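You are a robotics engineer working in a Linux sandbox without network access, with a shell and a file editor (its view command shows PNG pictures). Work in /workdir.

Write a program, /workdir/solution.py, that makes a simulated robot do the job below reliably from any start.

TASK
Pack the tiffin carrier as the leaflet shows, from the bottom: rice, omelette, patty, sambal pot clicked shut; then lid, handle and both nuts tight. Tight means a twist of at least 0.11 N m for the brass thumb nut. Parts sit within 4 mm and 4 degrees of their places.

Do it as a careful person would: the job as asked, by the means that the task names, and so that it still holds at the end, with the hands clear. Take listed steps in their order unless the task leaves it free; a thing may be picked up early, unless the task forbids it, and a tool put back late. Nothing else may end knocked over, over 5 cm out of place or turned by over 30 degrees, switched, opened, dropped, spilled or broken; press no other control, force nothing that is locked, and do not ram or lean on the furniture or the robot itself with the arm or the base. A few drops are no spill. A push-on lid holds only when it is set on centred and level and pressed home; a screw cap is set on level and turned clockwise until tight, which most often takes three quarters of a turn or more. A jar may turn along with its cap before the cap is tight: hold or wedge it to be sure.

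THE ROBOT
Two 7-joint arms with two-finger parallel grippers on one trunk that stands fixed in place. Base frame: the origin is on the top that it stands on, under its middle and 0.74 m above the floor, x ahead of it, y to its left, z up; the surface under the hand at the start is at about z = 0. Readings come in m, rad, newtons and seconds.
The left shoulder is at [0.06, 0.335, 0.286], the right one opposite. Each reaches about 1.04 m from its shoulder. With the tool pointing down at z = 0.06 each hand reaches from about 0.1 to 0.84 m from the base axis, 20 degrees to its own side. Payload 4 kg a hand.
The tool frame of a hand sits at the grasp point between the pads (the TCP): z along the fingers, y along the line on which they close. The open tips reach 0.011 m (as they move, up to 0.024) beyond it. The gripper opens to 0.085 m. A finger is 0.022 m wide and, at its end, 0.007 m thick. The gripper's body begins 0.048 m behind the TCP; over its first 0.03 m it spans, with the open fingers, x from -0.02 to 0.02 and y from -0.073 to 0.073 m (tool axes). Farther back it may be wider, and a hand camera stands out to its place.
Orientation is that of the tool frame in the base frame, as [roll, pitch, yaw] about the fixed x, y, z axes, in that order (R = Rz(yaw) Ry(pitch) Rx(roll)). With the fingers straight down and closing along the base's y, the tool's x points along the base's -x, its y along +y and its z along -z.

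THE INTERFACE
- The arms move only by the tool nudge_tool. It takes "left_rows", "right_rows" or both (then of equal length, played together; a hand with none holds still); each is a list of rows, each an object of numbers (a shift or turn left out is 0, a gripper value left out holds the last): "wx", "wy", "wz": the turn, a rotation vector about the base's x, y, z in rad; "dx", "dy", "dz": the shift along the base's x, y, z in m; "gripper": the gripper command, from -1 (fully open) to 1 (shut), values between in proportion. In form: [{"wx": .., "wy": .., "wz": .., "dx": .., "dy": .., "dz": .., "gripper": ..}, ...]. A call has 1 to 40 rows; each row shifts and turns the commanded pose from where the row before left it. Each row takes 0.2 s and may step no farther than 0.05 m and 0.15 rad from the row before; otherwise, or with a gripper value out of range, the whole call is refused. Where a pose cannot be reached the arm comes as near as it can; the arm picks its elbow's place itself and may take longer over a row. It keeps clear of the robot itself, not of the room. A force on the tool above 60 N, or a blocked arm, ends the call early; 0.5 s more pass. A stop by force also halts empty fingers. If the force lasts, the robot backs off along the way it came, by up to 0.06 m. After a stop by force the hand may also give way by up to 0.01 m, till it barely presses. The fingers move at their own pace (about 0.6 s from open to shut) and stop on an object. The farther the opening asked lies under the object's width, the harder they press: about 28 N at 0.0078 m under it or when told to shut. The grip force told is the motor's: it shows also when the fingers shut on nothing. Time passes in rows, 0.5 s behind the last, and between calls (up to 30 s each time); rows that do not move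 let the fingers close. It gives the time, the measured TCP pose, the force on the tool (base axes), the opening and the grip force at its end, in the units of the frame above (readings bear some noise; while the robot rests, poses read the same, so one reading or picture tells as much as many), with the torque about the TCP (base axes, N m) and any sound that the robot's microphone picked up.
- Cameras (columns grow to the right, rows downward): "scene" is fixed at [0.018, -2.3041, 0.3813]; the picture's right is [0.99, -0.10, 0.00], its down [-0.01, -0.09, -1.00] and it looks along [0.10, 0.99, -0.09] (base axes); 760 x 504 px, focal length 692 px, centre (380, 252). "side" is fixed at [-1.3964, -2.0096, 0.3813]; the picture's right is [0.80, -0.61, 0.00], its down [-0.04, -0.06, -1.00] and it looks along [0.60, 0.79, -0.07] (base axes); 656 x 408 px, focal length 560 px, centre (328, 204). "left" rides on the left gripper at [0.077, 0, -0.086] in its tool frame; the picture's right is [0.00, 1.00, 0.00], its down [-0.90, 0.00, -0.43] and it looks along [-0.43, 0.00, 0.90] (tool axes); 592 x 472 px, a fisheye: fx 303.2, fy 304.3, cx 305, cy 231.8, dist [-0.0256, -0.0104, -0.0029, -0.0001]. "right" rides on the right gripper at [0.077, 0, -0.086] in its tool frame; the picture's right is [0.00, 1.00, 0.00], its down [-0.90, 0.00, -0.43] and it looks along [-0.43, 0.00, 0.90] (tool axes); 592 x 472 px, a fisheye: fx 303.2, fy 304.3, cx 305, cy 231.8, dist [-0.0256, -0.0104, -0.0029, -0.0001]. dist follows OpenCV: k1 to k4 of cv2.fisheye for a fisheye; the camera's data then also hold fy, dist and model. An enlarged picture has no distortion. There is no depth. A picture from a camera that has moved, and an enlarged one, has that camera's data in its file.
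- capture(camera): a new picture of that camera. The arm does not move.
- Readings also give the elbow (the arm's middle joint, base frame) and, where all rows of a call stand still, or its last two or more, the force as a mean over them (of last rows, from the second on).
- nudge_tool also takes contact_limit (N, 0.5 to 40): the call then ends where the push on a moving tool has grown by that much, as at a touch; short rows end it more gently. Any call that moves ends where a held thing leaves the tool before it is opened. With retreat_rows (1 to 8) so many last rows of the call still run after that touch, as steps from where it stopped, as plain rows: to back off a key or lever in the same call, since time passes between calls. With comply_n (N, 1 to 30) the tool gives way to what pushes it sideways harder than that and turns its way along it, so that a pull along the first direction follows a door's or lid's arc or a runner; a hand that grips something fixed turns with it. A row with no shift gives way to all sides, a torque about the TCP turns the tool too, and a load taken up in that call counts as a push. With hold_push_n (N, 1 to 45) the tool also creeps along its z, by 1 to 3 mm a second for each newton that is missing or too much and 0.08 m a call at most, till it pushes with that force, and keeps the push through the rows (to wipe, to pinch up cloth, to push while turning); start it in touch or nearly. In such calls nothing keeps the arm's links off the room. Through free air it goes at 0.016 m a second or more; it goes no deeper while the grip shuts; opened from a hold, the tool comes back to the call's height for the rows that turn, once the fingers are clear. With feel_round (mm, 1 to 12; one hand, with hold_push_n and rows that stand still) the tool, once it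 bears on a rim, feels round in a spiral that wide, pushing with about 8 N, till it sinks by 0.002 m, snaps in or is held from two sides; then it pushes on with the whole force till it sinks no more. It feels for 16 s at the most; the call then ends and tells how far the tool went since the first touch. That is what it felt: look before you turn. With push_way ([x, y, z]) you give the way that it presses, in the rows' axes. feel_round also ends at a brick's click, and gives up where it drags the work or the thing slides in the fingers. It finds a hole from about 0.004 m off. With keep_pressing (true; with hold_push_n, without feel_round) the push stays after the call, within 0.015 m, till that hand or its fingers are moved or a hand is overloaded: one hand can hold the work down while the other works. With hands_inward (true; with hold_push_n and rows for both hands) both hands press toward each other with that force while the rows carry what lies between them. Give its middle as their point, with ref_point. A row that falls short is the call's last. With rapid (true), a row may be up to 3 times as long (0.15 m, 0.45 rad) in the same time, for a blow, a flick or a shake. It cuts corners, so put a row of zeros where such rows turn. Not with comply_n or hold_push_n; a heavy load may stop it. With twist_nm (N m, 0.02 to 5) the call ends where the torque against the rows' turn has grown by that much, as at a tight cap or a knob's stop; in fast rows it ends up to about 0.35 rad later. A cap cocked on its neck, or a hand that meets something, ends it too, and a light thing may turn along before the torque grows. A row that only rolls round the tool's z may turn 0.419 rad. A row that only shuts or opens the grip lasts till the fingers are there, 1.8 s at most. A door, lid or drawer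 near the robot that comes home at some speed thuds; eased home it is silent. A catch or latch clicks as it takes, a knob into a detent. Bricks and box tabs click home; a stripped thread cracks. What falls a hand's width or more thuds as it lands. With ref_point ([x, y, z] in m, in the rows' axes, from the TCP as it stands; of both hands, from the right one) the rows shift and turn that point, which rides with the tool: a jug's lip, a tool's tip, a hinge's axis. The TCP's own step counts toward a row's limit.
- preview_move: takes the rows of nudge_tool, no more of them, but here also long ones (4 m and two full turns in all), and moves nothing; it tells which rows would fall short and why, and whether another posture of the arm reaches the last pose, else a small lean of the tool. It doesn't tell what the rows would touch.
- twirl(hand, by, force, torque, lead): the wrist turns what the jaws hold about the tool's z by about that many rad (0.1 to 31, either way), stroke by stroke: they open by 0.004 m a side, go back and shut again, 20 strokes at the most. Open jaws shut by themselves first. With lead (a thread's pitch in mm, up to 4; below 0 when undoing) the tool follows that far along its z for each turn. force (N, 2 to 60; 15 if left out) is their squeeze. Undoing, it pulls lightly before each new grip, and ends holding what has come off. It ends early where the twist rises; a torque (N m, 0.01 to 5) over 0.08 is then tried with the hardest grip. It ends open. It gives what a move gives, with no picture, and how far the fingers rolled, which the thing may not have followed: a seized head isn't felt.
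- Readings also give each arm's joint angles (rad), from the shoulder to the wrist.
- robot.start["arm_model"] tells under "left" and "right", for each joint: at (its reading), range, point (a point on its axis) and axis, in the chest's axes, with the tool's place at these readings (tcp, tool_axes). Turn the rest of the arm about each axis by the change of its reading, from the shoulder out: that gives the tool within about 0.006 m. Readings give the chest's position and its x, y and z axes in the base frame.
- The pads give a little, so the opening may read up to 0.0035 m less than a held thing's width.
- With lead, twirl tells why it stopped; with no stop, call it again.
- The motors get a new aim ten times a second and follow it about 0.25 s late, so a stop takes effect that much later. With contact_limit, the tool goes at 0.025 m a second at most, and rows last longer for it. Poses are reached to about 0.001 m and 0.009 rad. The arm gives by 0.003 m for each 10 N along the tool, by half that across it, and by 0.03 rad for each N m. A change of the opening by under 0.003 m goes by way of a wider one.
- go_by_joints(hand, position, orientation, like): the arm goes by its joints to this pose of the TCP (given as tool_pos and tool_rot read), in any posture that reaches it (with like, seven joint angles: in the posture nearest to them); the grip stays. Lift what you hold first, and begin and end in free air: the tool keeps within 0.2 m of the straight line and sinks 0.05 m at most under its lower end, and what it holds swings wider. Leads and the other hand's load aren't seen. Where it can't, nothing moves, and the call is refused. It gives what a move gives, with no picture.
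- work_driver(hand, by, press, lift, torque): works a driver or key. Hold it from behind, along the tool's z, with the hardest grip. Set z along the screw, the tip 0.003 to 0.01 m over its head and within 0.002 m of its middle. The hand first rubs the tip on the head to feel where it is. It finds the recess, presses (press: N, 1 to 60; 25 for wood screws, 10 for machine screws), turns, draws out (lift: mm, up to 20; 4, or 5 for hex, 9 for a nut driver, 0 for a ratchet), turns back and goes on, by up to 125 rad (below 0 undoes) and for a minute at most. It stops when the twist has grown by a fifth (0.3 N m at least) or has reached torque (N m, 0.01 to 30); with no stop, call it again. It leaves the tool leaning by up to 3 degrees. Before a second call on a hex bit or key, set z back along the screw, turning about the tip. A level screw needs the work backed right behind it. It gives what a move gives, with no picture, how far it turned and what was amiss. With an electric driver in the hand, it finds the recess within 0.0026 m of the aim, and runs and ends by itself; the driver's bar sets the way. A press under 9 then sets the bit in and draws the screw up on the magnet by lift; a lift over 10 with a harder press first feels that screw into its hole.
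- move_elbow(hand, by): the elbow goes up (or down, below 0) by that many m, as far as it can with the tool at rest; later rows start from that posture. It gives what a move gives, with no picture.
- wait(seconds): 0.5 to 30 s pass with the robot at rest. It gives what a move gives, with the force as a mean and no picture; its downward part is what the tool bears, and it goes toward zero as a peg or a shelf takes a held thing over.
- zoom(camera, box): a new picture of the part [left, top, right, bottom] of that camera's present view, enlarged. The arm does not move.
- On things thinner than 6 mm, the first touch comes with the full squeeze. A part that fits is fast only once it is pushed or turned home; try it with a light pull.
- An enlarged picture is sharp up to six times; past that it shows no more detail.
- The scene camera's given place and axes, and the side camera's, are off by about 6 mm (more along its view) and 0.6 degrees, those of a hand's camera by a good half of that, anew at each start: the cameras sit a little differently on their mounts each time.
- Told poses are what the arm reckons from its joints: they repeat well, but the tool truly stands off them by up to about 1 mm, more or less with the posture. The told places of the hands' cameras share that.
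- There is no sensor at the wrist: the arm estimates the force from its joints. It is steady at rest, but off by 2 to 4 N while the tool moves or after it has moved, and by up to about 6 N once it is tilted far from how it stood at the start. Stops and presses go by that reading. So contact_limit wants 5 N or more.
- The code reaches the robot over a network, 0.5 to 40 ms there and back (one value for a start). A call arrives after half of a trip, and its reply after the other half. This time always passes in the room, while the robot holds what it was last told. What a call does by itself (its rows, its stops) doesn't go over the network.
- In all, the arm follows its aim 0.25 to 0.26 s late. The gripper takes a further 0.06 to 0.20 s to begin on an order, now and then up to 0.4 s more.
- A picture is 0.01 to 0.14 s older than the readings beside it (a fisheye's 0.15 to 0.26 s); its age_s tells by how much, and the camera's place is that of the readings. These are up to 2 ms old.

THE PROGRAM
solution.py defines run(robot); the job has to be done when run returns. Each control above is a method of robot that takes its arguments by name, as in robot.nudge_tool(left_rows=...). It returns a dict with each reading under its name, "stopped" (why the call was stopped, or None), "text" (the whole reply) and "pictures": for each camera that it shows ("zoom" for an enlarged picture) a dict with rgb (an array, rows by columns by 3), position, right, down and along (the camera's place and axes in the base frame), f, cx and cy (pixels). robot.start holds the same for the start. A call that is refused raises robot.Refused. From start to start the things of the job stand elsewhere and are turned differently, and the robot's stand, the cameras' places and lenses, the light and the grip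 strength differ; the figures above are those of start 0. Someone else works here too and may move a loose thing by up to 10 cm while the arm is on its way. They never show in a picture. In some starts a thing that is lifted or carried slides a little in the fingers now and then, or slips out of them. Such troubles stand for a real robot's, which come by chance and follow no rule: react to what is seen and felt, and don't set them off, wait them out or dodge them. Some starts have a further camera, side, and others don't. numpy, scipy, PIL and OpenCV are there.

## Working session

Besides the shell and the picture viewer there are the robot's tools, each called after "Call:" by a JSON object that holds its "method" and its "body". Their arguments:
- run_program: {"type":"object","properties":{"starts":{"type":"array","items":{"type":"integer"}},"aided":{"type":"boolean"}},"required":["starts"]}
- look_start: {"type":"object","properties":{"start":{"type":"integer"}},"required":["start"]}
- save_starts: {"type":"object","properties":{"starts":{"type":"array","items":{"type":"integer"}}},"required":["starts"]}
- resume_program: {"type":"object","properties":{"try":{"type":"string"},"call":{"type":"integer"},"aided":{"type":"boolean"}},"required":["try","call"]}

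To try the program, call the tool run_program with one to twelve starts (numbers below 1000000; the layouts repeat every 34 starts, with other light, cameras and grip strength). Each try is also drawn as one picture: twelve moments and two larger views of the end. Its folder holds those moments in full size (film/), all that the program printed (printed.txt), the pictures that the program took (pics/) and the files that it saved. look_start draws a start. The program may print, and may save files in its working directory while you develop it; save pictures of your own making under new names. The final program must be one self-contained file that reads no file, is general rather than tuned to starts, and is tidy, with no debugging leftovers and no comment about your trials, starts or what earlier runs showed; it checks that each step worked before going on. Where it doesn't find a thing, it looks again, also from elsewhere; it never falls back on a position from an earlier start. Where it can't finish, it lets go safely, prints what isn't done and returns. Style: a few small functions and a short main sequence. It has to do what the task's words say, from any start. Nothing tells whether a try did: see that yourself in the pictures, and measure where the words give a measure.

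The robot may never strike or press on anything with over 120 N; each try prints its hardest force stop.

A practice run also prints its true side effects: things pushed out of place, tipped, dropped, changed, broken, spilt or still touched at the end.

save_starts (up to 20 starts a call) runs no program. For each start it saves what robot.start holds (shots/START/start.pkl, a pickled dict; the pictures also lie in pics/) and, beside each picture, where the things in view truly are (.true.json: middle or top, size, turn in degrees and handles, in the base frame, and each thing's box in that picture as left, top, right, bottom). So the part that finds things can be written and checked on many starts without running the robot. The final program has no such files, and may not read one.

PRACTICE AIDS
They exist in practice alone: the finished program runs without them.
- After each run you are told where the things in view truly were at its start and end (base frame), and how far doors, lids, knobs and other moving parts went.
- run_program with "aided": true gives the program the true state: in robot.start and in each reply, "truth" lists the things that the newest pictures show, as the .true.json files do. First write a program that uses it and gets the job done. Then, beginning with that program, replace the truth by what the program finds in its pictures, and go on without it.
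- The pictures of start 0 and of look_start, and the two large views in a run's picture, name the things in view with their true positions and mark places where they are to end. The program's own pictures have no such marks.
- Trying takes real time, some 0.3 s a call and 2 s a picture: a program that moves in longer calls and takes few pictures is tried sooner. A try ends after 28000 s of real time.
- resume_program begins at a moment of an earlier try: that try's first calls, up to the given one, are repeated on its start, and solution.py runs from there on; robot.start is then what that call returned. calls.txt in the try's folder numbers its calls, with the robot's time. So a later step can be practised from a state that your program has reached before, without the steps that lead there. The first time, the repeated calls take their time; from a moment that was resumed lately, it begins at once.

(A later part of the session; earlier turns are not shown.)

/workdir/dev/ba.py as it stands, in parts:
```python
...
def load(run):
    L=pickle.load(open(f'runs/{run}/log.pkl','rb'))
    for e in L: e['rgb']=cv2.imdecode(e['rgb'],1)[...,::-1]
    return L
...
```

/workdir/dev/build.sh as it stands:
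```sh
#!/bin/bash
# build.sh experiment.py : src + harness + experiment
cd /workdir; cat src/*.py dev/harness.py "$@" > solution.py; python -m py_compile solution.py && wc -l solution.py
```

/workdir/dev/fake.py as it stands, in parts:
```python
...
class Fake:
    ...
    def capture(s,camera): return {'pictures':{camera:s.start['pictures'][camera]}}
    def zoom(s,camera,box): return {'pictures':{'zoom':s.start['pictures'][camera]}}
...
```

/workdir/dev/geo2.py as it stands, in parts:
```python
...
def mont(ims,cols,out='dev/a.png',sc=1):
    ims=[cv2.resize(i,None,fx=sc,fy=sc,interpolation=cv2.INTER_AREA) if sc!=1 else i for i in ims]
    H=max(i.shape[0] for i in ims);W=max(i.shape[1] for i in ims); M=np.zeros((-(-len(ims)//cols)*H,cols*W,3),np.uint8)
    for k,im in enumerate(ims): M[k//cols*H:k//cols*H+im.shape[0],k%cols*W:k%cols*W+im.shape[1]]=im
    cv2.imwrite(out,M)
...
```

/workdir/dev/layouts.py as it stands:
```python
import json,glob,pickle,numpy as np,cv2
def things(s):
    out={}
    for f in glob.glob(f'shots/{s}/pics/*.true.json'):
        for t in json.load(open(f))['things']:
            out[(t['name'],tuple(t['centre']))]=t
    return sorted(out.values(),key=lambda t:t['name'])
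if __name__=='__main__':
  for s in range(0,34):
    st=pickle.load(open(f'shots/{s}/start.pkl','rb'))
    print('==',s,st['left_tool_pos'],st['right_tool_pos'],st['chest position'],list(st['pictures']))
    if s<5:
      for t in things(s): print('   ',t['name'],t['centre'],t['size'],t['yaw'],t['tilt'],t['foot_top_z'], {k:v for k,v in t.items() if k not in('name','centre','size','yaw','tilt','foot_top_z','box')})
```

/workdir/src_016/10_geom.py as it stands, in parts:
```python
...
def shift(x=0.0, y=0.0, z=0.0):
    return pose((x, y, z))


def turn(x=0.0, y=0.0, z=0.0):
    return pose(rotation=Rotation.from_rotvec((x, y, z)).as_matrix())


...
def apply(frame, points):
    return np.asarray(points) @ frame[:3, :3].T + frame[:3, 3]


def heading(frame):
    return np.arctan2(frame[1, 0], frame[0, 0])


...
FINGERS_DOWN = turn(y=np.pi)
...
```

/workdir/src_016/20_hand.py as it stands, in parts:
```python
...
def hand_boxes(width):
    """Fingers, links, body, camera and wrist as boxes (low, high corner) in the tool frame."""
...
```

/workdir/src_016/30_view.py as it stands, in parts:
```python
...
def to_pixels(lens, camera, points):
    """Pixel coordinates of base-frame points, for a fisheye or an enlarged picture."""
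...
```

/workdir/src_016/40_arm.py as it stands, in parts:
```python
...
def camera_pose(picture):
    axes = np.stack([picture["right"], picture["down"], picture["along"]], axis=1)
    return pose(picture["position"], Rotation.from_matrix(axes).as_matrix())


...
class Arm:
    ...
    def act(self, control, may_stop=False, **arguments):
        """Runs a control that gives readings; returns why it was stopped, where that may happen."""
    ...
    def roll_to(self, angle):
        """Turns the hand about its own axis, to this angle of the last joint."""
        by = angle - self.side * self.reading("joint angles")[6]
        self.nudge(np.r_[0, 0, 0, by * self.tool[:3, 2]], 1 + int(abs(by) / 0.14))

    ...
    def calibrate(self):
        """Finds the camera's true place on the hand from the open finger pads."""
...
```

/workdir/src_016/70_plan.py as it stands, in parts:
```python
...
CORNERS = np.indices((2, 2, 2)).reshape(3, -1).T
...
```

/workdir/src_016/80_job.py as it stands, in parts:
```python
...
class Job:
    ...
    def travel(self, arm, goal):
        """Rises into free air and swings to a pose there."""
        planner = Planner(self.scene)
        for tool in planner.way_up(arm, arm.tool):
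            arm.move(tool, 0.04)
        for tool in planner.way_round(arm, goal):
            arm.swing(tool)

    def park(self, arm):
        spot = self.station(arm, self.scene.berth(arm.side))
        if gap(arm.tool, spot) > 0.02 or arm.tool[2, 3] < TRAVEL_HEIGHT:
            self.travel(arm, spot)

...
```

```bash
cd /workdir && ls runs/016_start19 runs/016_start19/film; cat dev/geo2.py; cat dev/mc.py; cat dev/t_mc.py
```

```text
runs/016_start19:
calls.txt
film
film.png
notes.pkl
out.txt
pics
printed.txt
solution.py
spy.pkl
views.pkl

runs/016_start19/film:
00_0s.png
01_67s.png
02_136s.png
03_219s.png
04_353s.png
05_547s.png
06_751s.png
07_974s.png
08_1204s.png
09_1482s.png
10_1826s.png
11_2239s.png
import sys,glob,pickle,json; sys.path.insert(0,'dev')
exec(''.join(open(f).read() for f in sorted(glob.glob('src/*.py'))))
np.set_printoptions(precision=2,suppress=True,linewidth=200)
def tpose(t): return pose(np.array(t['centre'])-[0,0,t['size'][2]/2])@turn(z=np.radians(t['yaw']))
def loadviews(run):
    out=[]
    for tag,t,p,cam,tool,w,hand,mount in pickle.load(open(f'runs/{run}/views.pkl','rb')):
        p=dict(p,rgb=cv2.imdecode(p['rgb'],1)[...,::-1].copy()); v=View(p,cam,tool,hand_boxes(w)[:10] if np.isscalar(w) else w); v.tag,v.t,v.hand,v.mount=tag,t,hand,mount; out.append(v)
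    return out
def draw(view,outline,place,im=None,col=(255,0,255),sc=1,r=1):
    if im is None: im=cv2.resize(view.picture['rgb'][...,::-1],None,fx=sc,fy=sc,interpolation=cv2.INTER_CUBIC)
    e=outline(apply(inverse(place),view.eye)/MM); P=apply(place,e[:,:3]*MM); al=e[:,3:6]@place[:3,:3].T
    P=P+e[:,6:]*MM*unit(np.cross(P-view.eye,al)); ok=view.shows(P)
    for (u,v),o in zip((to_pixels(view.picture,view.camera,P)*sc-.5).clip(-9999,9999),ok):
        if o: cv2.circle(im,(int(u*16),int(v*16)),int(16*r),col,-1,cv2.LINE_AA,4)
    return im
def mont(ims,cols,out='dev/a.png',sc=1):
    ims=[cv2.resize(i,None,fx=sc,fy=sc,interpolation=cv2.INTER_AREA) if sc!=1 else i for i in ims]
    H=max(i.shape[0] for i in ims);W=max(i.shape[1] for i in ims); M=np.zeros((-(-len(ims)//cols)*H,cols*W,3),np.uint8)
    for k,im in enumerate(ims): M[k//cols*H:k//cols*H+im.shape[0],k%cols*W:k%cols*W+im.shape[1]]=im
    cv2.imwrite(out,M)
bgr=lambda v:v.picture['rgb'][...,::-1].copy()
from scipy.optimize import least_squares
def shape_fit(groups,make,p0,sig,reaches=(4,3,2,1.2,.8,.5,.4,.3),wob=.3):
    """groups: list of (views, pose); make(p)->outline.  joint fit of the shape, poses and a small per-view shift"""
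    keys=list(p0); x=np.array([p0[k] for k in keys],float); x0=x.copy(); S=np.array([sig.get(k,2) for k in keys])
    poses=[g[1].copy() for g in groups]; eyes={}
    for gi,(vs,_) in enumerate(groups):
        for v in vs: eyes.setdefault((gi,tuple(v.eye.round(4))),len(eyes))
    W=np.zeros((len(eyes),3)); n=len(x)+4*len(groups)+3*len(eyes)
    for reach in reaches:
        J=[];R=[];Wt=[]
        for gi,(vs,_) in enumerate(groups):
            for v in vs:
                ei=eyes[gi,tuple(v.eye.round(4))]; pl=shift(*W[ei]*MM)@poses[gi]; eye=apply(inverse(pl),v.eye)/MM
                def pts(x):
                    e=make(dict(zip(keys,x)))(eye); P=apply(pl,e[:,:3]*MM); return P+e[:,6:]*MM*unit(np.cross(P-v.eye,e[:,3:6]@pl[:3,:3].T))
                P=pts(x); ok=v.shows(P); f=edge_offsets(v,make(dict(zip(keys,x))),pl,reach*MM)
                if not len(f): continue
                j=np.zeros((len(f),n))
                for k in range(len(x)):
                    for d in(1e-4,-1e-4):
                        y=x.copy(); y[k]+=d; Q=pts(y)
                        if Q.shape==P.shape: j[:,k]=np.sum((Q-P)[ok]*f[:,3:6],1)/d/MM; break
                o=len(x)+4*gi; j[:,o:o+3]=f[:,3:6]; j[:,o+3]=np.cross(f[:,:3]-pl[:3,3],f[:,3:6])[:,2]/.06
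                o=len(x)+4*len(groups)+3*ei; j[:,o:o+3]=f[:,3:6]
                J.append(j);R.append(f[:,6]/MM);Wt.append(f[:,7])
        J=np.vstack(J);R=np.concatenate(R);Wt=np.concatenate(Wt); st=np.zeros(n)
        pri=np.r_[S,np.tile([5,5,1e-3,5],len(groups)),np.full(3*len(eyes),wob)]; pv=np.r_[x0-x,np.zeros(4*len(groups)),-W.ravel()]
        for sp in np.array([1,.7,.5,.35,.25])*reach:
            w=Wt/(1+((R-J@st)/sp)**2)**2/reach**2
            st=np.linalg.solve(J.T*w@J+np.diag(pri**-2.),J.T*w@R+pv/pri**2)
        x+=st[:len(x)]
        for gi in range(len(groups)):
            d=st[len(x)+4*gi:][:4]; poses[gi]=shift(*d[:3]*MM)@poses[gi]@turn(z=d[3]/60)
        W+=st[len(x)+4*len(groups):].reshape(-1,3)
    res=R-J@st; print({k:round(float(a),2) for k,a in zip(keys,x)},'inl',np.mean(abs(res)<.2).round(2),'wob',W.std(0))
    for g,p in zip(groups,poses): print('  pose err',difference(p,g[1])[:3]*1e3,np.degrees(difference(p,g[1])[5]).round(2))
    return dict(zip(keys,x)),poses,lambda gi,v:shift(*W[eyes[gi,tuple(v.eye.round(4))]]*MM)@poses[gi]
def footpose(t):
    p=tpose(t); p[2,3]=t['foot_top_z'][0]; return p
ALL=lambda:[loadviews('006_start8'),loadviews('006_start13')]
def groups_of(runs,tag): return [([v for v in V if v.tag==tag],footpose([v for v in V if v.tag==tag][0].t)) for V in runs if any(v.tag==tag for v in V)]
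from layouts import things
def startviews(s):
    st=pickle.load(open(f'shots/{s}/start.pkl','rb')); out=[]
    for h in HANDS:
        p=st['pictures'][h]; out.append(View(p,camera_pose(p),pose(st[h+'_tool_pos'],Rotation.from_euler('xyz',st[h+'_tool_rot']).as_matrix()),hand_boxes(st[h+'_width'])[:10]))
    return out
def truth_of(s):
    T=[t for t in things(s) if 'tilt' in t]; b=[t for t in T if 'board' in t['name']]
    return T,(pose((*b[0]['centre'][:2],0))@turn(z=np.radians(b[0]['yaw']+90)) if b else None)
SURV=[0,2,9,11,15,17,18,21,26,30,33]
def loadspy(run):
    L=pickle.load(open(f'runs/{run}/spy.pkl','rb'))
    for n,k,e in L:
        for p in e.get('pictures',{}).values(): p['rgb']=cv2.imdecode(p['rgb'],1)[...,::-1].copy()
    return L
class Replay:
    Refused=RuntimeError
    def __init__(s,L): s.L=L; s.start=L[0][2]; s.i=0
    def __getattr__(s,name):
        def g(**k):
            s.i+=1; assert s.L[s.i][0]==name,(s.i,name,s.L[s.i][0]); return s.L[s.i][2]
        return g
NM={'enamel tin':TIN,'enamel lid':LID,'spring onion omelette':OMELETTE,'brass thumb nut':NUT,'potato patty':PATTY,'sambal pot':POT,'rice mound':RICE,'sambal pot lid':POT_LID,'tiffin frame':FRAME,'carrying handle':HANDLE}
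def runviews(run,ns=None):
    out={}
    for n,t,p,cam,tool,w,hand,mount in pickle.load(open(f'runs/{run}/views.pkl','rb')):
        if ns is None or n in ns:
            p=dict(p,rgb=cv2.imdecode(p['rgb'],1)[...,::-1].copy()); v=View(p,cam,tool,w); v.n,v.t,v.hand,v.mount=n,t,hand,mount; out[n]=v
    return out
def notes(run): return {n:(g,r,s) for n,g,r,s in pickle.load(open(f'runs/{run}/notes.pkl','rb'))}
exec(open('dev/geo2.py').read())
import time,warnings; warnings.simplefilter('ignore')
class R: pass
def scene_of(s):
    T,B=truth_of(s)
    if B is None: return None,None
    rb=R(); rb.start=pickle.load(open(f'shots/{s}/start.pkl','rb')); arms=[Arm(rb,h) for h in HANDS]; sc=Scene(B)
    for t in T:
        if 'leaflet' in t['name']: sc.leaflet=pose((*t['centre'][:2],0))@turn(z=np.radians(t['yaw']+90))
        elif t['name'] in NM:
            k=NM[t['name']]; P=sc.resting(k,np.array(t['centre']),np.radians(t['yaw']))[0]
            if abs(np.degrees(lean(P))-t['tilt'])>5:
                l=apply(inverse(B),t['centre'])[:2]; by=abs(l)-BOARD_HALF; o=B[:3,:2]@(np.sign(l)*(by==by.max())); P=sc.lying(k,np.array(t['centre']),np.radians(t['yaw']),np.radians(t['tilt']),o)
            if k is FRAME: sc.frame=Part(k,P)
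            else: sc.loose.append(Part(k,P))
    return sc,arms
def free(sc,p,m=0.004):
    pl=Planner(sc,p); c=p.cloud; loc=np.abs(apply(inverse(sc.board),c)[:,:2])
    if (loc>WORKTOP_HALF-.01).any(): return False
    if cdist(c[:,:2],pl.points[pl.points[:,2]<.06][:,:2]).min()<m: return False
    for o in sc.loose+[sc.frame]:
        if o is not p and o.kind is not HANDLE and cdist(c[:,:2],o.middle[None,:2]).min()<o.kind.radius*MM+m: return False
        if o is not p and p.kind is not HANDLE and cdist(o.cloud[:,:2],p.middle[None,:2]).min()<p.kind.radius*MM+m: return False
    return True
def drawscene(sc,extra=()):
    im=np.full((500,1000,3),255,np.uint8); px=lambda p:(int(500-p[1]*500),int(430-p[0]*500))
    for half in(BOARD_HALF,WORKTOP_HALF):
        cv2.polylines(im,[np.array([px(apply(sc.board,(a*half[0],b*half[1],0))) for a,b in((1,1),(1,-1),(-1,-1),(-1,1))])],True,(150,150,150))
    for c in sc.fixtures()+[sc.carrier()]+[p.cloud for p in sc.loose]:
        for p in c: cv2.circle(im,px(p),1,(90,90,90),-1)
    for p,col in extra: cv2.circle(im,px(p),4,col,-1)
    return im
exec(open('dev/mc.py').read())
rng=np.random.default_rng(int(sys.argv[1])); N=int(sys.argv[2]); mode=sys.argv[3]; res=[]
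def chain(sc,p,arms):
    k=p.kind
    for i in range(4):
        arm,hold,tool,spot=Planner(sc,p).plan(arms)
        if spot is None: return i
        P=spot@inverse(hold); p.place=sc.resting(k,apply(P,UP*.005),heading(P))[0]
        if rng.random()<.5:
            for _ in range(20):
                old=p.place; a=rng.uniform(0,7); p.place=sc.resting(k,p.middle+rng.uniform(.06,.1)*np.array([np.cos(a),np.sin(a),0]),heading(old))[0]
                if free(sc,p): break
                p.place=old
    return 4
while len(res)<N:
    s=rng.integers(34); sc,arms=scene_of(s)
    if sc is None: continue
    stage=rng.integers(13); ok=True
    for k,x,z in ORDER[:stage+1]:
        c=[p for p in sc.loose if p.kind is k]
        if not c: ok=False; break
        p=min(c,key=lambda p:(apply(inverse(sc.board),p.middle)[1]<0,p.middle[0]))
        if len(sc.stack)==stage: break
        sc.loose.remove(p); sc.stack.append(Part(k,shift(x*MM,0,z*MM)))
    if not ok: continue
    m0=p.middle.copy(); h0=heading(p.place)
    for _ in range(50):
        a=rng.uniform(0,7); d=np.array([np.cos(a),np.sin(a),0])
        if mode=='move': p.place=sc.resting(k,m0+rng.uniform(.05,.1)*d,h0)[0]
        else:
            u=rng.random(); p.place=sc.resting(k,m0*u+(1-u)*sc.frame.middle+rng.uniform(0,.12)*d,rng.uniform(0,7))[0]
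        if free(sc,p): break
    else: continue
    m1=p.middle.copy(); y1=heading(p.place); t0=time.time()
    try: r=chain(sc,p,arms)
    except Trouble: r=-1
    res.append(r)
    if r<0 or r>1: print(s,stage,k.name,r,'from',m0[:2],'at',m1[:2],'now',p.middle[:2],'yaw %.0f'%np.degrees(heading(p.place)),'board',sc.board[:2,3],'frame',sc.frame.middle[:2],'%.0fs'%(time.time()-t0),flush=True)
print(mode,{v:res.count(v) for v in set(res)})
```

View /workdir/start0/pics/000_scene.png

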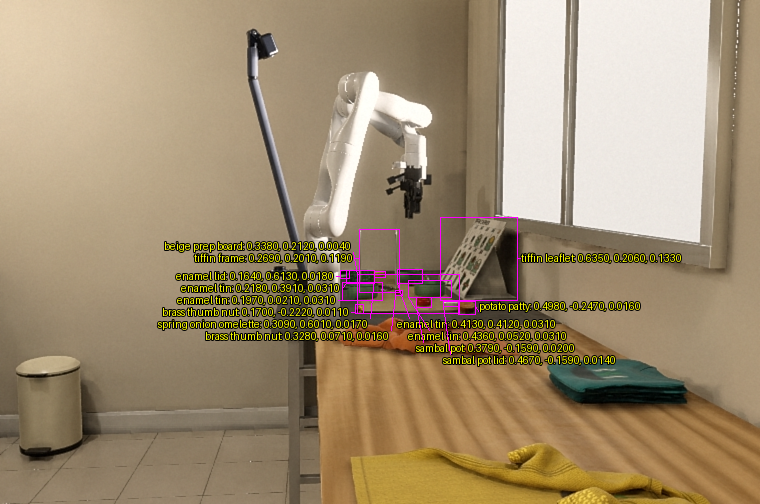

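```bash
cd /workdir && cat > dev/ex13.py <<'E'
def main(robot):
    job=Job(robot); job.calibrate(); L,R=job.arms
    job.park(L)
    out=[]
    for a in (0,np.pi/2,np.pi,-np.pi/2):
        job.travel(R,shift(.4,-.35,.33)@turn(z=a)@FINGERS_DOWN)
        p=robot.capture(camera='scene')['pictures']['scene']; cam=camera_pose(p)
        c=to_pixels(p,cam,apply(R.tool,(0,0,-.14))); h=70
        z=robot.zoom(camera='scene',box=[int(c[0]-h),int(c[1]-h),int(c[0]+h),int(c[1]+h)])['pictures']['zoom']
        out.append((z,R.tool,R.width))
    pickle.dump(out,open('hand.pkl','wb'))
E
dev/build.sh dev/ex13.py
```

```text
1669 solution.py
```

Call:
{"method": "run_program", "body": {"starts": [0], "aided": true}}

```text
start 0: the program ran to its end; ended at 24 s after 11 calls; force stops 0; side effects: none; picture: runs/017_start0/film.png
truly, at the start (base frame, m): tiffin frame middle [0.269, 0.201, 0.119], turned -12.0 degrees; enamel tin middle [0.218, 0.391, 0.031], turned -130.0 degrees; enamel tin middle [0.413, 0.412, 0.031], turned -90.0 degrees; enamel tin middle [0.197, 0.021, 0.031], turned -157.0 degrees; enamel tin middle [0.436, 0.052, 0.031], turned 176.0 degrees; rice mound middle [0.576, 0.492, 0.016], turned -128.0 degrees; spring onion omelette middle [0.309, 0.601, 0.017], turned 137.0 degrees; potato patty middle [0.498, -0.247, 0.016], turned 80.0 degrees; sambal pot middle [0.379, -0.159, 0.02], turned 79.0 degrees; enamel lid middle [0.164, 0.613, 0.018], turned 166.0 degrees; carrying handle middle [0.453, 0.212, 0.032], turned -90.0 degrees; sambal pot lid middle [0.467, -0.159, 0.014], turned -34.0 degrees; brass thumb nut middle [0.328, 0.071, 0.016], turned 11.0 degrees; brass thumb nut middle [0.17, -0.222, 0.011], turned 154.0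 degrees; beige prep board middle [0.338, 0.212, 0.004], turned -90.0 degrees; tiffin leaflet middle [0.635, 0.206, 0.133], turned -90.0 degrees
truly, at the end (base frame, m): tiffin frame middle [0.269, 0.201, 0.119], turned -12.0 degrees; enamel tin middle [0.218, 0.391, 0.031], turned -130.0 degrees; enamel tin middle [0.413, 0.412, 0.031], turned -90.0 degrees; enamel tin middle [0.197, 0.021, 0.031], turned -157.0 degrees; enamel tin middle [0.436, 0.052, 0.031], turned 176.0 degrees; rice mound middle [0.576, 0.492, 0.016], turned -128.0 degrees; spring onion omelette middle [0.309, 0.601, 0.017], turned 137.0 degrees; potato patty middle [0.498, -0.247, 0.016], turned 80.0 degrees; sambal pot middle [0.379, -0.159, 0.02], turned 79.0 degrees; enamel lid middle [0.164, 0.613, 0.018], turned 166.0 degrees; carrying handle middle [0.453, 0.212, 0.032], turned -90.0 degrees; sambal pot lid middle [0.467, -0.159, 0.014], turned -34.0 degrees; brass thumb nut middle [0.328, 0.071, 0.016], turned 11.0 degrees; brass thumb nut middle [0.17, -0.222, 0.011], turned 154.0 degrees; beige prep board middle [0.338, 0.212, 0.004], turned -90.0 degrees; tiffin leaflet middle [0.635, 0.206, 0.133], turned -90.0 degrees
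Traceback (most recent call last):
  File "solution.py", line 435, in swing
    raise Trouble(f"the {self.hand} arm does not reach there")
<run_path>.Trouble: the right arm does not reach there
real 34 s, robot 24 s, calls 11, cpu 4, seated 0 []
```

```bash
cd /workdir && cat > dev/ex13.py <<'E'
def main(robot):
    job=Job(robot); job.calibrate(); L,R=job.arms
    job.park(L)
    out=[]
    job.travel(R,shift(.4,-.35,.33)@turn(z=np.pi/2)@FINGERS_DOWN)
    for a in (0,np.pi/4,np.pi/2,-np.pi/2):
        R.roll_to(a); R.act('wait',seconds=1)
        p=robot.capture(camera='scene')['pictures']['scene']; cam=camera_pose(p)
        c=to_pixels(p,cam,apply(R.tool,(0,0,-.14))); h=70
        z=robot.zoom(camera='scene',box=[int(c[0]-h),int(c[1]-h),int(c[0]+h),int(c[1]+h)])['pictures']['zoom']
        out.append((z,R.tool,R.width))
    pickle.dump(out,open('hand.pkl','wb'))
E
dev/build.sh dev/ex13.py
```

```text
1670 solution.py
```

Call:
{"method": "run_program", "body": {"starts": [0]}}

```text
start 0: the program ran to its end; ended at 54 s after 29 calls; force stops 0; side effects: none; picture: runs/018_start0/film.png
truly, at the start (base frame, m): tiffin frame middle [0.269, 0.201, 0.119], turned -12.0 degrees; enamel tin middle [0.218, 0.391, 0.031], turned -130.0 degrees; enamel tin middle [0.413, 0.412, 0.031], turned -90.0 degrees; enamel tin middle [0.197, 0.021, 0.031], turned -157.0 degrees; enamel tin middle [0.436, 0.052, 0.031], turned 176.0 degrees; rice mound middle [0.576, 0.492, 0.016], turned -128.0 degrees; spring onion omelette middle [0.309, 0.601, 0.017], turned 137.0 degrees; potato patty middle [0.498, -0.247, 0.016], turned 80.0 degrees; sambal pot middle [0.379, -0.159, 0.02], turned 79.0 degrees; enamel lid middle [0.164, 0.613, 0.018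], turned 166.0 degrees; carrying handle middle [0.453, 0.212, 0.032], turned -90.0 degrees; sambal pot lid middle [0.467, -0.159, 0.014], turned -34.0 degrees; brass thumb nut middle [0.328, 0.071, 0.016], turned 11.0 degrees; brass thumb nut middle [0.17, -0.222, 0.011], turned 154.0 degrees; beige prep board middle [0.338, 0.212, 0.004], turned -90.0 degrees; tiffin leaflet middle [0.635, 0.206, 0.133], turned -90.0 degrees
truly, at the end (base frame, m): tiffin frame middle [0.269, 0.201, 0.119], turned -12.0 degrees; enamel tin middle [0.218, 0.391, 0.031], turned -130.0 degrees; enamel tin middle [0.413, 0.412, 0.031], turned -90.0 degrees; enamel tin middle [0.197, 0.021, 0.031], turned -157.0 degrees; enamel tin middle [0.436, 0.052, 0.031], turned 176.0 degrees; rice mound middle [0.576, 0.492, 0.016], turned -128.0 degrees; spring onion omelette middle [0.309, 0.601, 0.017], turned 137.0 degrees; potato patty middle [0.498, -0.247, 0.016], turned 80.0 degrees; sambal pot middle [0.379, -0.159, 0.02], turned 79.0 degrees; enamel lid middle [0.164, 0.613, 0.018], turned 166.0 degrees; carrying handle middle [0.453, 0.212, 0.032], turned -90.0 degrees; sambal pot lid middle [0.467, -0.159, 0.014], turned -34.0 degrees; brass thumb nut middle [0.328, 0.071, 0.016], turned 11.0 degrees; brass thumb nut middle [0.17, -0.222, 0.011], turned 154.0 degrees; orange t-shirt middle [0.284, -0.642, 0.01], its own corners (two of the hem, then the upper outer ends) [[0.492, -0.809, 0.002], [0.489, -0.501, 0.014], [0.261, -0.527, 0.012], [0.259, -0.774, 0.004]], the middle of its top edge [0.083, -0.627, 0.013], 63% lying open
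real 70 s, robot 54 s, calls 29, cpu 4, seated 0 []
```

```bash
cd /workdir && cat > /tmp/h.py <<'E'
exec(open('dev/geo2.py').read())
ims=[]
for z,tool,w in pickle.load(open('runs/018_start0/hand.pkl','rb')):
    cam=camera_pose(z); im=z['rgb'][...,::-1].copy(); print(im.shape,z['f'],np.degrees(heading(tool)),tool[:3,3], 'mm/px',np.linalg.norm(tool[:3,3]-cam[:3,3])/z['f']*1e3)
    im=np.clip(255*(im/255.)**.7,0,255).astype(np.uint8)
    # align on the fingertips by eye later
    for lo,hi in hand_boxes(w):
        c=np.array([[ (lo,hi)[i][0],(lo,hi)[j][1],(lo,hi)[k][2]] for i,j,k in CORNERS]); px=to_pixels(z,cam,apply(tool,c))
        cv2.polylines(im,[cv2.convexHull(px.astype(np.int32))],True,(0,200,0),1)
    ims.append(im)
mont(ims,2)
E
python /tmp/h.py
```

```text
(504, 760, 3) 2492.5 -4.4117750225073395 [ 0.4  -0.35  0.33] mm/px 0.7990594405129897
(504, 760, 3) 2492.5 -48.300342129528396 [ 0.4  -0.35  0.33] mm/px 0.7990267387149985
(504, 760, 3) 2492.5 -93.73589528340266 [ 0.4  -0.35  0.33] mm/px 0.7991075364260712
(504, 760, 3) 2492.5 85.88637349011042 [ 0.4  -0.35  0.33] mm/px 0.799232279421123
```

View /workdir/dev/a.png

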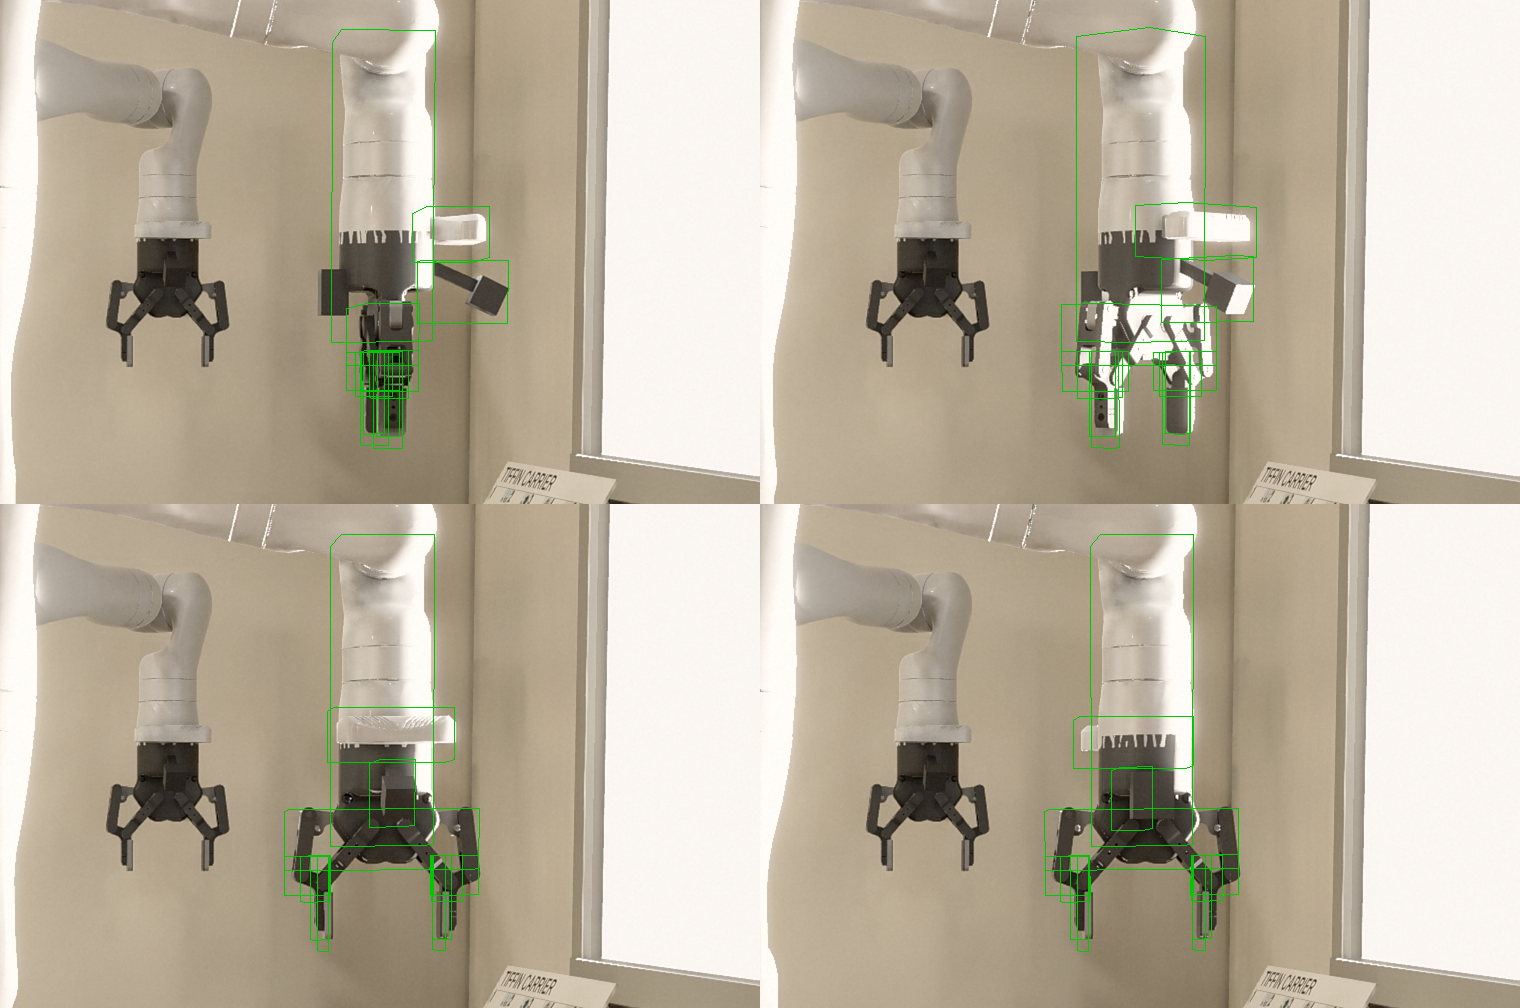

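```bash
cd /workdir && cat dev/drops.py; cat dev/ed.py; for p in 010 011 012 013 014 015 016; do python dev/drops.py $p 2>/dev/null | cut -c1-220; done
```

```text
import sys,glob,pickle,re,numpy as np
for r in sorted(sum([glob.glob(f'runs/{a}*') for a in sys.argv[1:]],[])):
    try: L=pickle.load(open(r+'/spy.pkl','rb')); T=open(r+'/out.txt').read().split('\n')
    except Exception: continue
    kind=None; sq=None
    for l in T:
        m=re.match(r'\[(\d+) (\d+)s\]\s+(.*)',l)
        if not m: continue
        if m[3].startswith('PACK'): kind=m[3][5:]
        if m[3].startswith('squeeze'): sq=int(m[2])
        if 'thud' in m[3]:
            n=int(m[1]); e=L[n][2]; h='left' if 'left hand' in m[3] else 'right'
            tl={}
            for _,_,f in L[n+1:n+45]:
                for t in f.get('truth') or []:
                    if t.get('tilt',0)>30 and 'leaflet' not in t['name']: tl[t['name']]=t['tilt']
            print(r[5:],n,kind,L[n][0],'t+%d'%(int(m[2])-(sq or 0)),'at',np.round(e[h+'_tool_pos'],2),tl)
def sub(p,a,b,n=1):
    p='/workdir/src/'+p; s=open(p).read(); assert s.count(a)>=1,(p,a); assert n!=1 or s.count(a)==1,(p,'many',a); open(p,'w').write(s.replace(a,b))
010_start30 597 nut nudge_tool t+4 at [ 0.47 -0.59  0.28] {'brass thumb nut': 68}
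010_start31 177 rice go_by_joints t+213 at [0.37 0.56 0.39] {}
010_start4 112 rice nudge_tool t+11 at [ 0.34 -0.62  0.38] {}
010_start4 175 rice nudge_tool t+24 at [0.25 0.04 0.16] {}
010_start5 88 rice go_by_joints t+9 at [0.34 0.01 0.33] {}
010_start6 577 nut nudge_tool t+3 at [ 0.34 -0.62  0.38] {}
010_start9 650 handle nudge_tool t+50 at [ 0.34 -0.62  0.38] {'brass thumb nut': 90}
010_start9 747 handle nudge_tool t+67 at [ 0.34 -0.62  0.38] {'brass thumb nut': 90}
010_start9 757 handle go_by_joints t+8 at [0.49 0.34 0.33] {}
012_start10 49 tin nudge_tool t+31 at [ 0.3  -0.02  0.28] {}
012_start13 299 patty nudge_tool t+3 at [ 0.17 -0.52  0.17] {}
012_start13 336 patty go_by_joints t+7 at [ 0.39 -0.59  0.33] {}
012_start28 466 pot lid go_by_joints t+8 at [ 0.38 -0.1   0.33] {}
012_start31 352 omelette go_by_joints t+5 at [0.42 0.46 0.33] {}
012_start5 111 rice go_by_joints t+6 at [0.43 0.39 0.33] {}
012_start5 165 rice nudge_tool t+18 at [0.34 0.03 0.26] {}
013_start41 89 rice go_by_joints t+6 at [0.35 0.17 0.33] {}
015_start17 249 None nudge_tool t+19 at [ 0.4  -0.58  0.14] {'sambal pot': 180, 'sambal pot lid': 180, 'brass thumb nut': 180}
015_start17 354 None nudge_tool t+5 at [ 0.5  -0.67  0.33] {'spring onion omelette': 130, 'sambal pot': 180, 'sambal pot lid': 180, 'brass thumb nut': 180}
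015_start2 285 None nudge_tool t+3 at [ 0.42 -0.04  0.4 ] {'rice mound': 180, 'spring onion omelette': 177, 'sambal pot': 180, 'sambal pot lid': 180, 'brass thumb nut': 180}
016_start1 145 rice nudge_tool t+9 at [0.29 0.28 0.33] {'rice mound': 101}
016_start11 89 rice nudge_tool t+9 at [ 0.29 -0.2   0.33] {}
016_start11 200 tin nudge_tool t+7 at [ 0.19 -0.09  0.33] {'enamel tin': 37}
016_start11 391 omelette nudge_tool t+8 at [ 0.34 -0.67  0.38] {}
016_start11 616 tin nudge_tool t+6 at [ 0.34 -0.67  0.38] {}
016_start11 704 patty nudge_tool t+10 at [ 0.26 -0.29  0.33] {}
016_start11 868 pot lid nudge_tool t+9 at [ 0.31 -0.4   0.33] {}
016_start11 958 lid nudge_tool t+10 at [ 0.34 -0.67  0.38] {}
016_start14 324 patty nudge_tool t+10 at [ 0.33 -0.    0.33] {}
016_start14 540 pot lid nudge_tool t+9 at [ 0.33 -0.62  0.38] {}
016_start14 617 lid nudge_tool t+9 at [ 0.33 -0.62  0.38] {}
016_start14 717 handle nudge_tool t+8 at [ 0.33 -0.62  0.38] {}
016_start16 37 tin nudge_tool t+8 at [ 0.31 -0.21  0.33] {}
016_start16 159 rice nudge_tool t+11 at [ 0.34 -0.21  0.33] {}
016_start16 313 omelette nudge_tool t+8 at [ 0.34 -0.67  0.38] {}
016_start16 390 tin nudge_tool t+7 at [ 0.27 -0.48  0.33] {}
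016_start16 500 patty nudge_tool t+9 at [ 0.36 -0.55  0.33] {'potato patty': 180}
016_start16 613 sambal pot nudge_tool t+9 at [ 0.34 -0.31  0.33] {'potato patty': 180}
016_start16 678 pot lid nudge_tool t+9 at [ 0.39 -0.26  0.33] {'potato patty': 180}
016_start16 752 lid nudge_tool t+7 at [ 0.34 -0.67  0.38] {'potato patty': 180}
016_start16 828 handle nudge_tool t+8 at [ 0.24 -0.2   0.33] {'potato patty': 180}
016_start16 910 nut nudge_tool t+9 at [ 0.28 -0.37  0.33] {'potato patty': 180}
016_start19 38 tin nudge_tool t+7 at [ 0.34 -0.62  0.38] {}
016_start19 147 rice nudge_tool t+9 at [ 0.34 -0.62  0.38] {}
016_start19 347 omelette nudge_tool t+10 at [ 0.34 -0.62  0.38] {}
016_start19 502 patty nudge_tool t+8 at [ 0.41 -0.34  0.33] {}
016_start19 673 pot lid nudge_tool t+8 at [ 0.43 -0.42  0.33] {}
016_start19 749 lid nudge_tool t+7 at [ 0.34 -0.62  0.38] {}
016_start19 863 nut nudge_tool t+10 at [ 0.34 -0.62  0.38] {'brass thumb nut': 179}
016_start21 205 omelette nudge_tool t+8 at [ 0.34 -0.62  0.38] {}
016_start21 329 patty nudge_tool t+9 at [ 0.3  -0.2   0.33] {}
016_start21 463 sambal pot nudge_tool t+8 at [ 0.3  -0.07  0.33] {}
016_start21 577 pot lid nudge_tool t+12 at [0.23 0.02 0.33] {'sambal pot lid': 91}
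016_start25 58 tin nudge_tool t+8 at [ 0.34 -0.62  0.38] {}
016_start25 281 rice nudge_tool t+8 at [0.28 0.18 0.33] {'rice mound': 180}
016_start25 590 pot lid nudge_tool t+9 at [0.35 0.09 0.33] {'rice mound': 180, 'sambal pot lid': 86}
016_start25 719 lid nudge_tool t+8 at [ 0.34 -0.62  0.38] {'rice mound': 180, 'sambal pot lid': 86}
016_start27 141 tin nudge_tool t+8 at [ 0.34 -0.62  0.38] {}
016_start27 225 omelette nudge_tool t+6 at [ 0.34 -0.62  0.38] {}
016_start27 342 patty nudge_tool t+9 at [0.34 0.17 0.33] {'potato patty': 180}
016_start27 553 sambal pot nudge_tool t+7 at [ 0.32 -0.09  0.33] {'potato patty': 180}
016_start27 625 pot lid nudge_tool t+7 at [ 0.42 -0.08  0.33] {'potato patty': 180}
016_start27 699 lid nudge_tool t+8 at [ 0.34 -0.62  0.38] {'potato patty': 180}
016_start27 790 handle nudge_tool t+8 at [ 0.34 -0.62  0.38] {'potato patty': 180}
016_start32 120 rice nudge_tool t+9 at [ 0.28 -0.15  0.33] {}
016_start32 320 omelette nudge_tool t+8 at [ 0.24 -0.2   0.33] {'spring onion omelette': 180}
016_start32 513 tin nudge_tool t+9 at [ 0.22 -0.01  0.33] {'spring onion omelette': 180}
016_start32 640 patty nudge_tool t+7 at [ 0.29 -0.62  0.38] {'spring onion omelette': 180}
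016_start32 866 sambal pot nudge_tool t+10 at [ 0.27 -0.14  0.33] {'spring onion omelette': 180}
016_start32 1038 lid nudge_tool t+8 at [ 0.29 -0.62  0.38] {'spring onion omelette': 180}
016_start32 1148 nut nudge_tool t+8 at [ 0.28 -0.51  0.33] {'spring onion omelette': 180}
016_start4 249 rice nudge_tool t+9 at [ 0.34 -0.62  0.38] {}
016_start4 403 omelette nudge_tool t+8 at [ 0.34 -0.62  0.38] {}
016_start4 477 tin nudge_tool t+7 at [ 0.34 -0.62  0.38] {}
016_start6 118 rice nudge_tool t+10 at [ 0.34 -0.62  0.38] {'rice mound': 101}
016_start6 228 tin nudge_tool t+6 at [ 0.34 -0.62  0.38] {'rice mound': 101}
016_start6 313 omelette nudge_tool t+11 at [ 0.34 -0.62  0.38] {'rice mound': 101, 'spring onion omelette': 180}
016_start6 428 patty nudge_tool t+5 at [ 0.2  -0.41  0.33] {'rice mound': 101, 'spring onion omelette': 180}
016_start6 468 patty go_by_joints t+12 at [0.13 0.11 0.33] {'rice mound': 101, 'spring onion omelette': 180}
016_start6 582 sambal pot nudge_tool t+7 at [ 0.49 -0.31  0.33] {'rice mound': 101, 'spring onion omelette': 180}
016_start6 614 sambal pot go_by_joints t+6 at [ 0.44 -0.16  0.33] {'rice mound': 101, 'spring onion omelette': 180}
016_start6 740 lid nudge_tool t+7 at [ 0.34 -0.62  0.38] {'rice mound': 101, 'spring onion omelette': 180}
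016_start8 41 tin nudge_tool t+7 at [0.23 0.08 0.33] {}
016_start8 123 rice nudge_tool t+8 at [ 0.34 -0.62  0.38] {}
016_start8 297 omelette nudge_tool t+8 at [ 0.34 -0.62  0.38] {}
```

```bash
cd /workdir && cat > /tmp/d.py <<'E'
import pickle,re,glob,numpy as np
NM={'tin':'enamel tin','lid':'enamel lid','omelette':'spring onion omelette','nut':'brass thumb nut','patty':'potato patty','sambal pot':'sambal pot','rice':'rice mound','pot lid':'sambal pot lid','handle':'carrying handle'}
def rep(r,n,kind,at):
    L=pickle.load(open(r+'/spy.pkl','rb')); f=None; p=None
    for _,_,e in L[n+2:n+40]:
        for t in e.get('truth') or []:
            if t['name']=='tiffin frame': f=t
            if t['name']==NM[kind] and (p is None or kind not in('tin','nut') or np.linalg.norm(np.array(t['centre'][:2])-at)<np.linalg.norm(np.array(p['centre'][:2])-at)) and not (p and _ is None): p=p if p and kind not in('tin','nut') else t
    if not(f and p): print(r,n,kind,'?'); return
    a=np.radians(f['yaw']); R=np.array([[np.cos(a),np.sin(a)],[-np.sin(a),np.cos(a)]])
    d=R@(np.array(p['centre'][:2])-f['centre'][:2])*1e3; h=R@(at-f['centre'][:2])*1e3
    if np.linalg.norm(h)<125: print(r[5:],n,kind,'hand',h.round(),'|%.0f|'%np.linalg.norm(h),'-> part',d.round(),'|%.0f|'%np.linalg.norm(d),'z',p['foot_top_z'],'tilt',p['tilt'])
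for r in sorted(glob.glob('runs/016*')):
    for l in open(r+'/out.txt'):
        m=re.match(r'\[(\d+) \d+s\] DROP (.*) u \S+ \[(.*)\]',l)
        if m: rep(r,int(m[1]),m[2],np.array(m[3].split(),float)[:2]/1e3)
rep('runs/010_start4',175,'rice',np.array([.25,.04])); rep('runs/012_start5',165,'rice',np.array([.34,.03]))
E
python /tmp/d.py; grep -h "held thing left" runs/01[0236]*/out.txt | wc -l
```

```text
016_start1 145 rice hand [57. -7.] |57| -> part [21. 11.] |24| z [-0.001, 0.086] tilt 101
016_start11 89 rice hand [-32.  28.] |43| -> part [-12.   7.] |14| z [0.017, 0.048] tilt 0
016_start11 200 tin hand [ 91. -45.] |102| -> part [ 25. -93.] |96| z [-0.013, 0.125] tilt 37
016_start11 391 omelette hand [ -2. -14.] |14| -> part [ -4. -18.] |19| z [0.059, 0.076] tilt 0
016_start16 37 tin hand [ 26. -14.] |29| -> part [-10. -74.] |75| z [0.011, 0.066] tilt 4
016_start16 159 rice hand [23. 19.] |30| -> part [10. 10.] |14| z [0.017, 0.048] tilt 0
016_start16 613 sambal pot hand [120.  17.] |121| -> part [155.  22.] |157| z [0.008, 0.032] tilt 0
016_start16 678 pot lid hand [71. 69.] |99| -> part [85. 91.] |125| z [0.008, 0.019] tilt 0
016_start16 828 handle hand [  9. -79.] |79| -> part [ -12. -223.] |223| z [0.0, 0.057] tilt 3
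016_start19 347 omelette hand [-83.  27.] |87| -> part [-107.   34.] |112| z [0.008, 0.025] tilt 0
016_start19 863 nut hand [ 14. -46.] |48| -> part [  30. -228.] |230| z [0.0, 0.016] tilt 180
016_start21 205 omelette hand [-33.  59.] |67| -> part [-47.  88.] |100| z [0.008, 0.025] tilt 0
016_start21 463 sambal pot hand [80. 50.] |94| -> part [91. 56.] |107| z [0.008, 0.032] tilt 0
016_start21 577 pot lid hand [-32.  10.] |34| -> part [-35.  -7.] |35| z [0.131, 0.198] tilt 91
016_start25 281 rice hand [-19.  20.] |27| -> part [ 18. -13.] |22| z [0.017, 0.048] tilt 180
016_start25 590 pot lid hand [ 44. -79.] |91| -> part [ 62. -28.] |68| z [0.003, 0.061] tilt 86
016_start25 787 handle hand [-40.   3.] |40| -> part [-76.  34.] |84| z [-0.003, 0.165] tilt 108
016_start27 141 tin hand [109. -52.] |121| -> part [132. -49.] |141| z [0.284, 0.332] tilt 1
016_start27 342 patty hand [-1. 44.] |44| -> part [  2. -17.] |17| z [0.101, 0.122] tilt 180
016_start27 790 handle hand [ 80. -47.] |93| -> part [  78. -213.] |227| z [0.008, 0.057] tilt 0
016_start32 120 rice hand [12.  9.] |15| -> part [4. 3.] |5| z [0.017, 0.048] tilt 0
016_start32 320 omelette hand [ 63. -34.] |72| -> part [-4.  0.] |4| z [0.059, 0.076] tilt 180
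016_start32 640 patty hand [ 3. -4.] |5| -> part [ 12. -18.] |22| z [0.101, 0.122] tilt 0
016_start32 866 sambal pot hand [6. 2.] |6| -> part [12.  5.] |13| z [0.143, 0.167] tilt 0
016_start4 403 omelette hand [ -2. -70.] |70| -> part [ -2. -94.] |94| z [0.008, 0.025] tilt 0
016_start4 477 tin hand [109.  52.] |121| -> part [106.  93.] |141| z [0.0, 0.046] tilt 0
016_start6 118 rice hand [ 68. -43.] |80| -> part [152.  -4.] |152| z [-0.003, 0.07] tilt 102
016_start6 313 omelette hand [ 33. -10.] |34| -> part [ 314. -132.] |341| z [0.008, 0.025] tilt 180
016_start8 41 tin hand [88. -5.] |88| -> part [135. -48.] |143| z [0.02, 0.067] tilt 0
016_start8 297 omelette hand [ 18. -43.] |46| -> part [ 19. -48.] |52| z [0.101, 0.118] tilt 0
010_start4 175 rice hand [-2. -3.] |3| -> part [-1.  2.] |2| z [0.017, 0.048] tilt 0
012_start5 165 rice hand [-2. -0.] |2| -> part [ 0. -1.] |1| z [0.017, 0.048] tilt 0
172
```

```bash
cd /workdir && grep -A26 "DROP rice" runs/016_start32/out.txt | cut -c1-220; grep -A12 "DROP rice" runs/016_start11/out.txt | cut -c1-220; grep -A12 "DROP rice" runs/016_start16/out.txt | cut -c1-220; grep -A14 "DROP rice" runs/016_start25/out.txt | cut -c1-220;
```

```text
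[120 222s] DROP rice u 0.96 [ 281.9 -150.   329.7]
Trouble: dropped on purpose
[140 250s] survey 12 board [ 289.53 -137.44   -0.02] frame [ 272.39 -138.38   90.07]
[140 250s] PACK rice
Trouble: there is no way to take hold of the rice
[159 296s] survey 12 board [ 289.33 -137.8    -0.02] frame [ 272.39 -138.38   90.07]
[159 296s] PACK rice
Trouble: there is no way to take hold of the rice
[178 339s] survey 12 board [ 290.04 -137.86   -0.01] frame [ 272.39 -138.38   90.07]
[178 339s] PACK rice
[178 339s]  plan rice right lean 34 relay
[184 367s]   MISSING locate 0.34 [ 170.96 -424.16   48.01]
Trouble: the rice is not where it was
[217 437s] survey 12 board [ 288.98 -137.29   -0.05] frame [ 272.39 -138.38   90.07]
[217 437s] PACK rice
Trouble: there is no way to take hold of the rice
Not done: rice
[236 481s] survey 11 board [ 289.55 -137.03   -0.02] frame [ 272.39 -138.38   90.07]
[236 481s] PACK tin
[236 481s]  plan tin left lean 0 
[242 504s]   locate tin 0.86 at [363.78  62.69   7.93] tilt 0.1 | err [0.76 0.64] foot 8 tilt 0 dyaw -0.1 moved 0.5
[246 510s]   squeeze w 3.6 g 26.1
[253 518s]   hold 0.69 [ 0.99  0.23 -0.68  0.16 -0.04 -0.8 ] at [184.21 -11.44 284.78] tilt 0.2 | err [0.27 0.59] foot 285 tilt 0 dyaw 0.1 g 26.0
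[256 521s]   rod 0.77 [1.03 1.12 0.04] err [ 0.67  0.71 -0.05]
[259 524s]   rod 0.74 [1.05 0.98 0.04] err [ 0.84  0.57 -0.07]
[262 529s]   hold 0.67 [ 0.   -0.24  0.26 -0.19 -0.14 -0.09] at [ 271.5  -137.68  256.11] tilt 0.4 | err [0.63 0.21] foot 255 tilt 0 dyaw 0.1 g 26.4
[267 536s]   hold 0.66 [-0.15  0.05 -0.19 -0.01  0.14  0.06] at [ 273.38 -138.15  200.21] tilt 0.2 | err [0.43 0.92] foot 200 tilt 0 dyaw 0.1 g 26.0
[89 179s] DROP rice u 0.93 [ 286.5 -196.1  330.3]
Trouble: dropped on purpose
[109 211s] survey 12 board [ 336.7  -187.87   -0.18] frame [ 265.79 -159.37  161.  ]
[109 211s] PACK rice
Trouble: there is no way to take hold of the rice
[128 255s] survey 12 board [ 337.86 -188.     -0.03] frame [ 265.79 -159.37  161.  ]
[128 255s] PACK rice
Trouble: there is no way to take hold of the rice
[147 293s] survey 12 board [ 336.87 -188.85   -0.2 ] frame [ 265.79 -159.37  161.  ]
[147 293s] PACK rice
Trouble: there is no way to take hold of the rice
[166 339s] survey 12 board [ 337.25 -187.89   -0.11] frame [ 265.79 -159.37  161.  ]
[166 339s] PACK rice
[159 292s] DROP rice u 0.96 [ 341.9 -211.3  329.4]
Trouble: dropped on purpose
[178 317s] survey 12 board [ 339.05 -188.22   -0.3 ] frame [ 324.59 -187.22   90.05]
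[178 317s] PACK rice
Trouble: there is no way to take hold of the rice
[197 358s] survey 12 board [ 338.68 -188.2    -0.27] frame [ 324.59 -187.22   90.05]
[197 358s] PACK rice
Trouble: there is no way to take hold of the rice
[216 401s] survey 12 board [ 339.3  -188.29   -0.31] frame [ 324.59 -187.22   90.05]
[216 401s] PACK rice
Trouble: there is no way to take hold of the rice
[235 441s] survey 12 board [ 339.23 -188.62   -0.3 ] frame [ 324.59 -187.22   90.05]
[235 441s] PACK rice
[281 588s] DROP rice u 0.79 [279.9 183.6 330.2]
Trouble: dropped on purpose
[301 624s] survey 12 board [335.32 212.22  -0.03] frame [301.22 168.38   7.06]
[301 624s] PACK rice
Trouble: there is no way to take hold of the rice
Not done: rice
[322 677s] survey 11 board [336.4  212.25  -0.11] frame [301.22 168.38   7.06]
[322 677s] PACK tin
[322 677s]  plan tin right lean 5 
[327 698s]   locate tin 0.88 at [140.31 -23.05   4.14] tilt 5.4 | err [ 0.15 -0.01] foot -3 tilt 5 dyaw 0.0 moved 1.0
[333 706s]   squeeze w 3.6 g 23.9
[339 717s]   hold 0.82 [ 1.28 -0.2  -0.16  0.22 -0.18  1.15] at [272.98 236.05 285.92] tilt 0.3 | err [ 0.07 -0.01] foot 287 tilt 0 dyaw -0.5 g 24.5
[342 720s]   rod 0.80 [-0.86 -1.12  0.02] err [-0.35 -0.05 -0.2 ]
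[345 723s]   rod 0.79 [-0.79 -0.59  0.04] err [-0.26  0.33 -0.11]
[348 731s]   hold 0.77 [-0.12 -0.01 -0.04 -0.    0.01  0.02] at [300.58 167.69 254.73] tilt 0.3 | err [-0.33 -0.4 ] foot 255 tilt 0 dyaw -0.1 g 24.0
```

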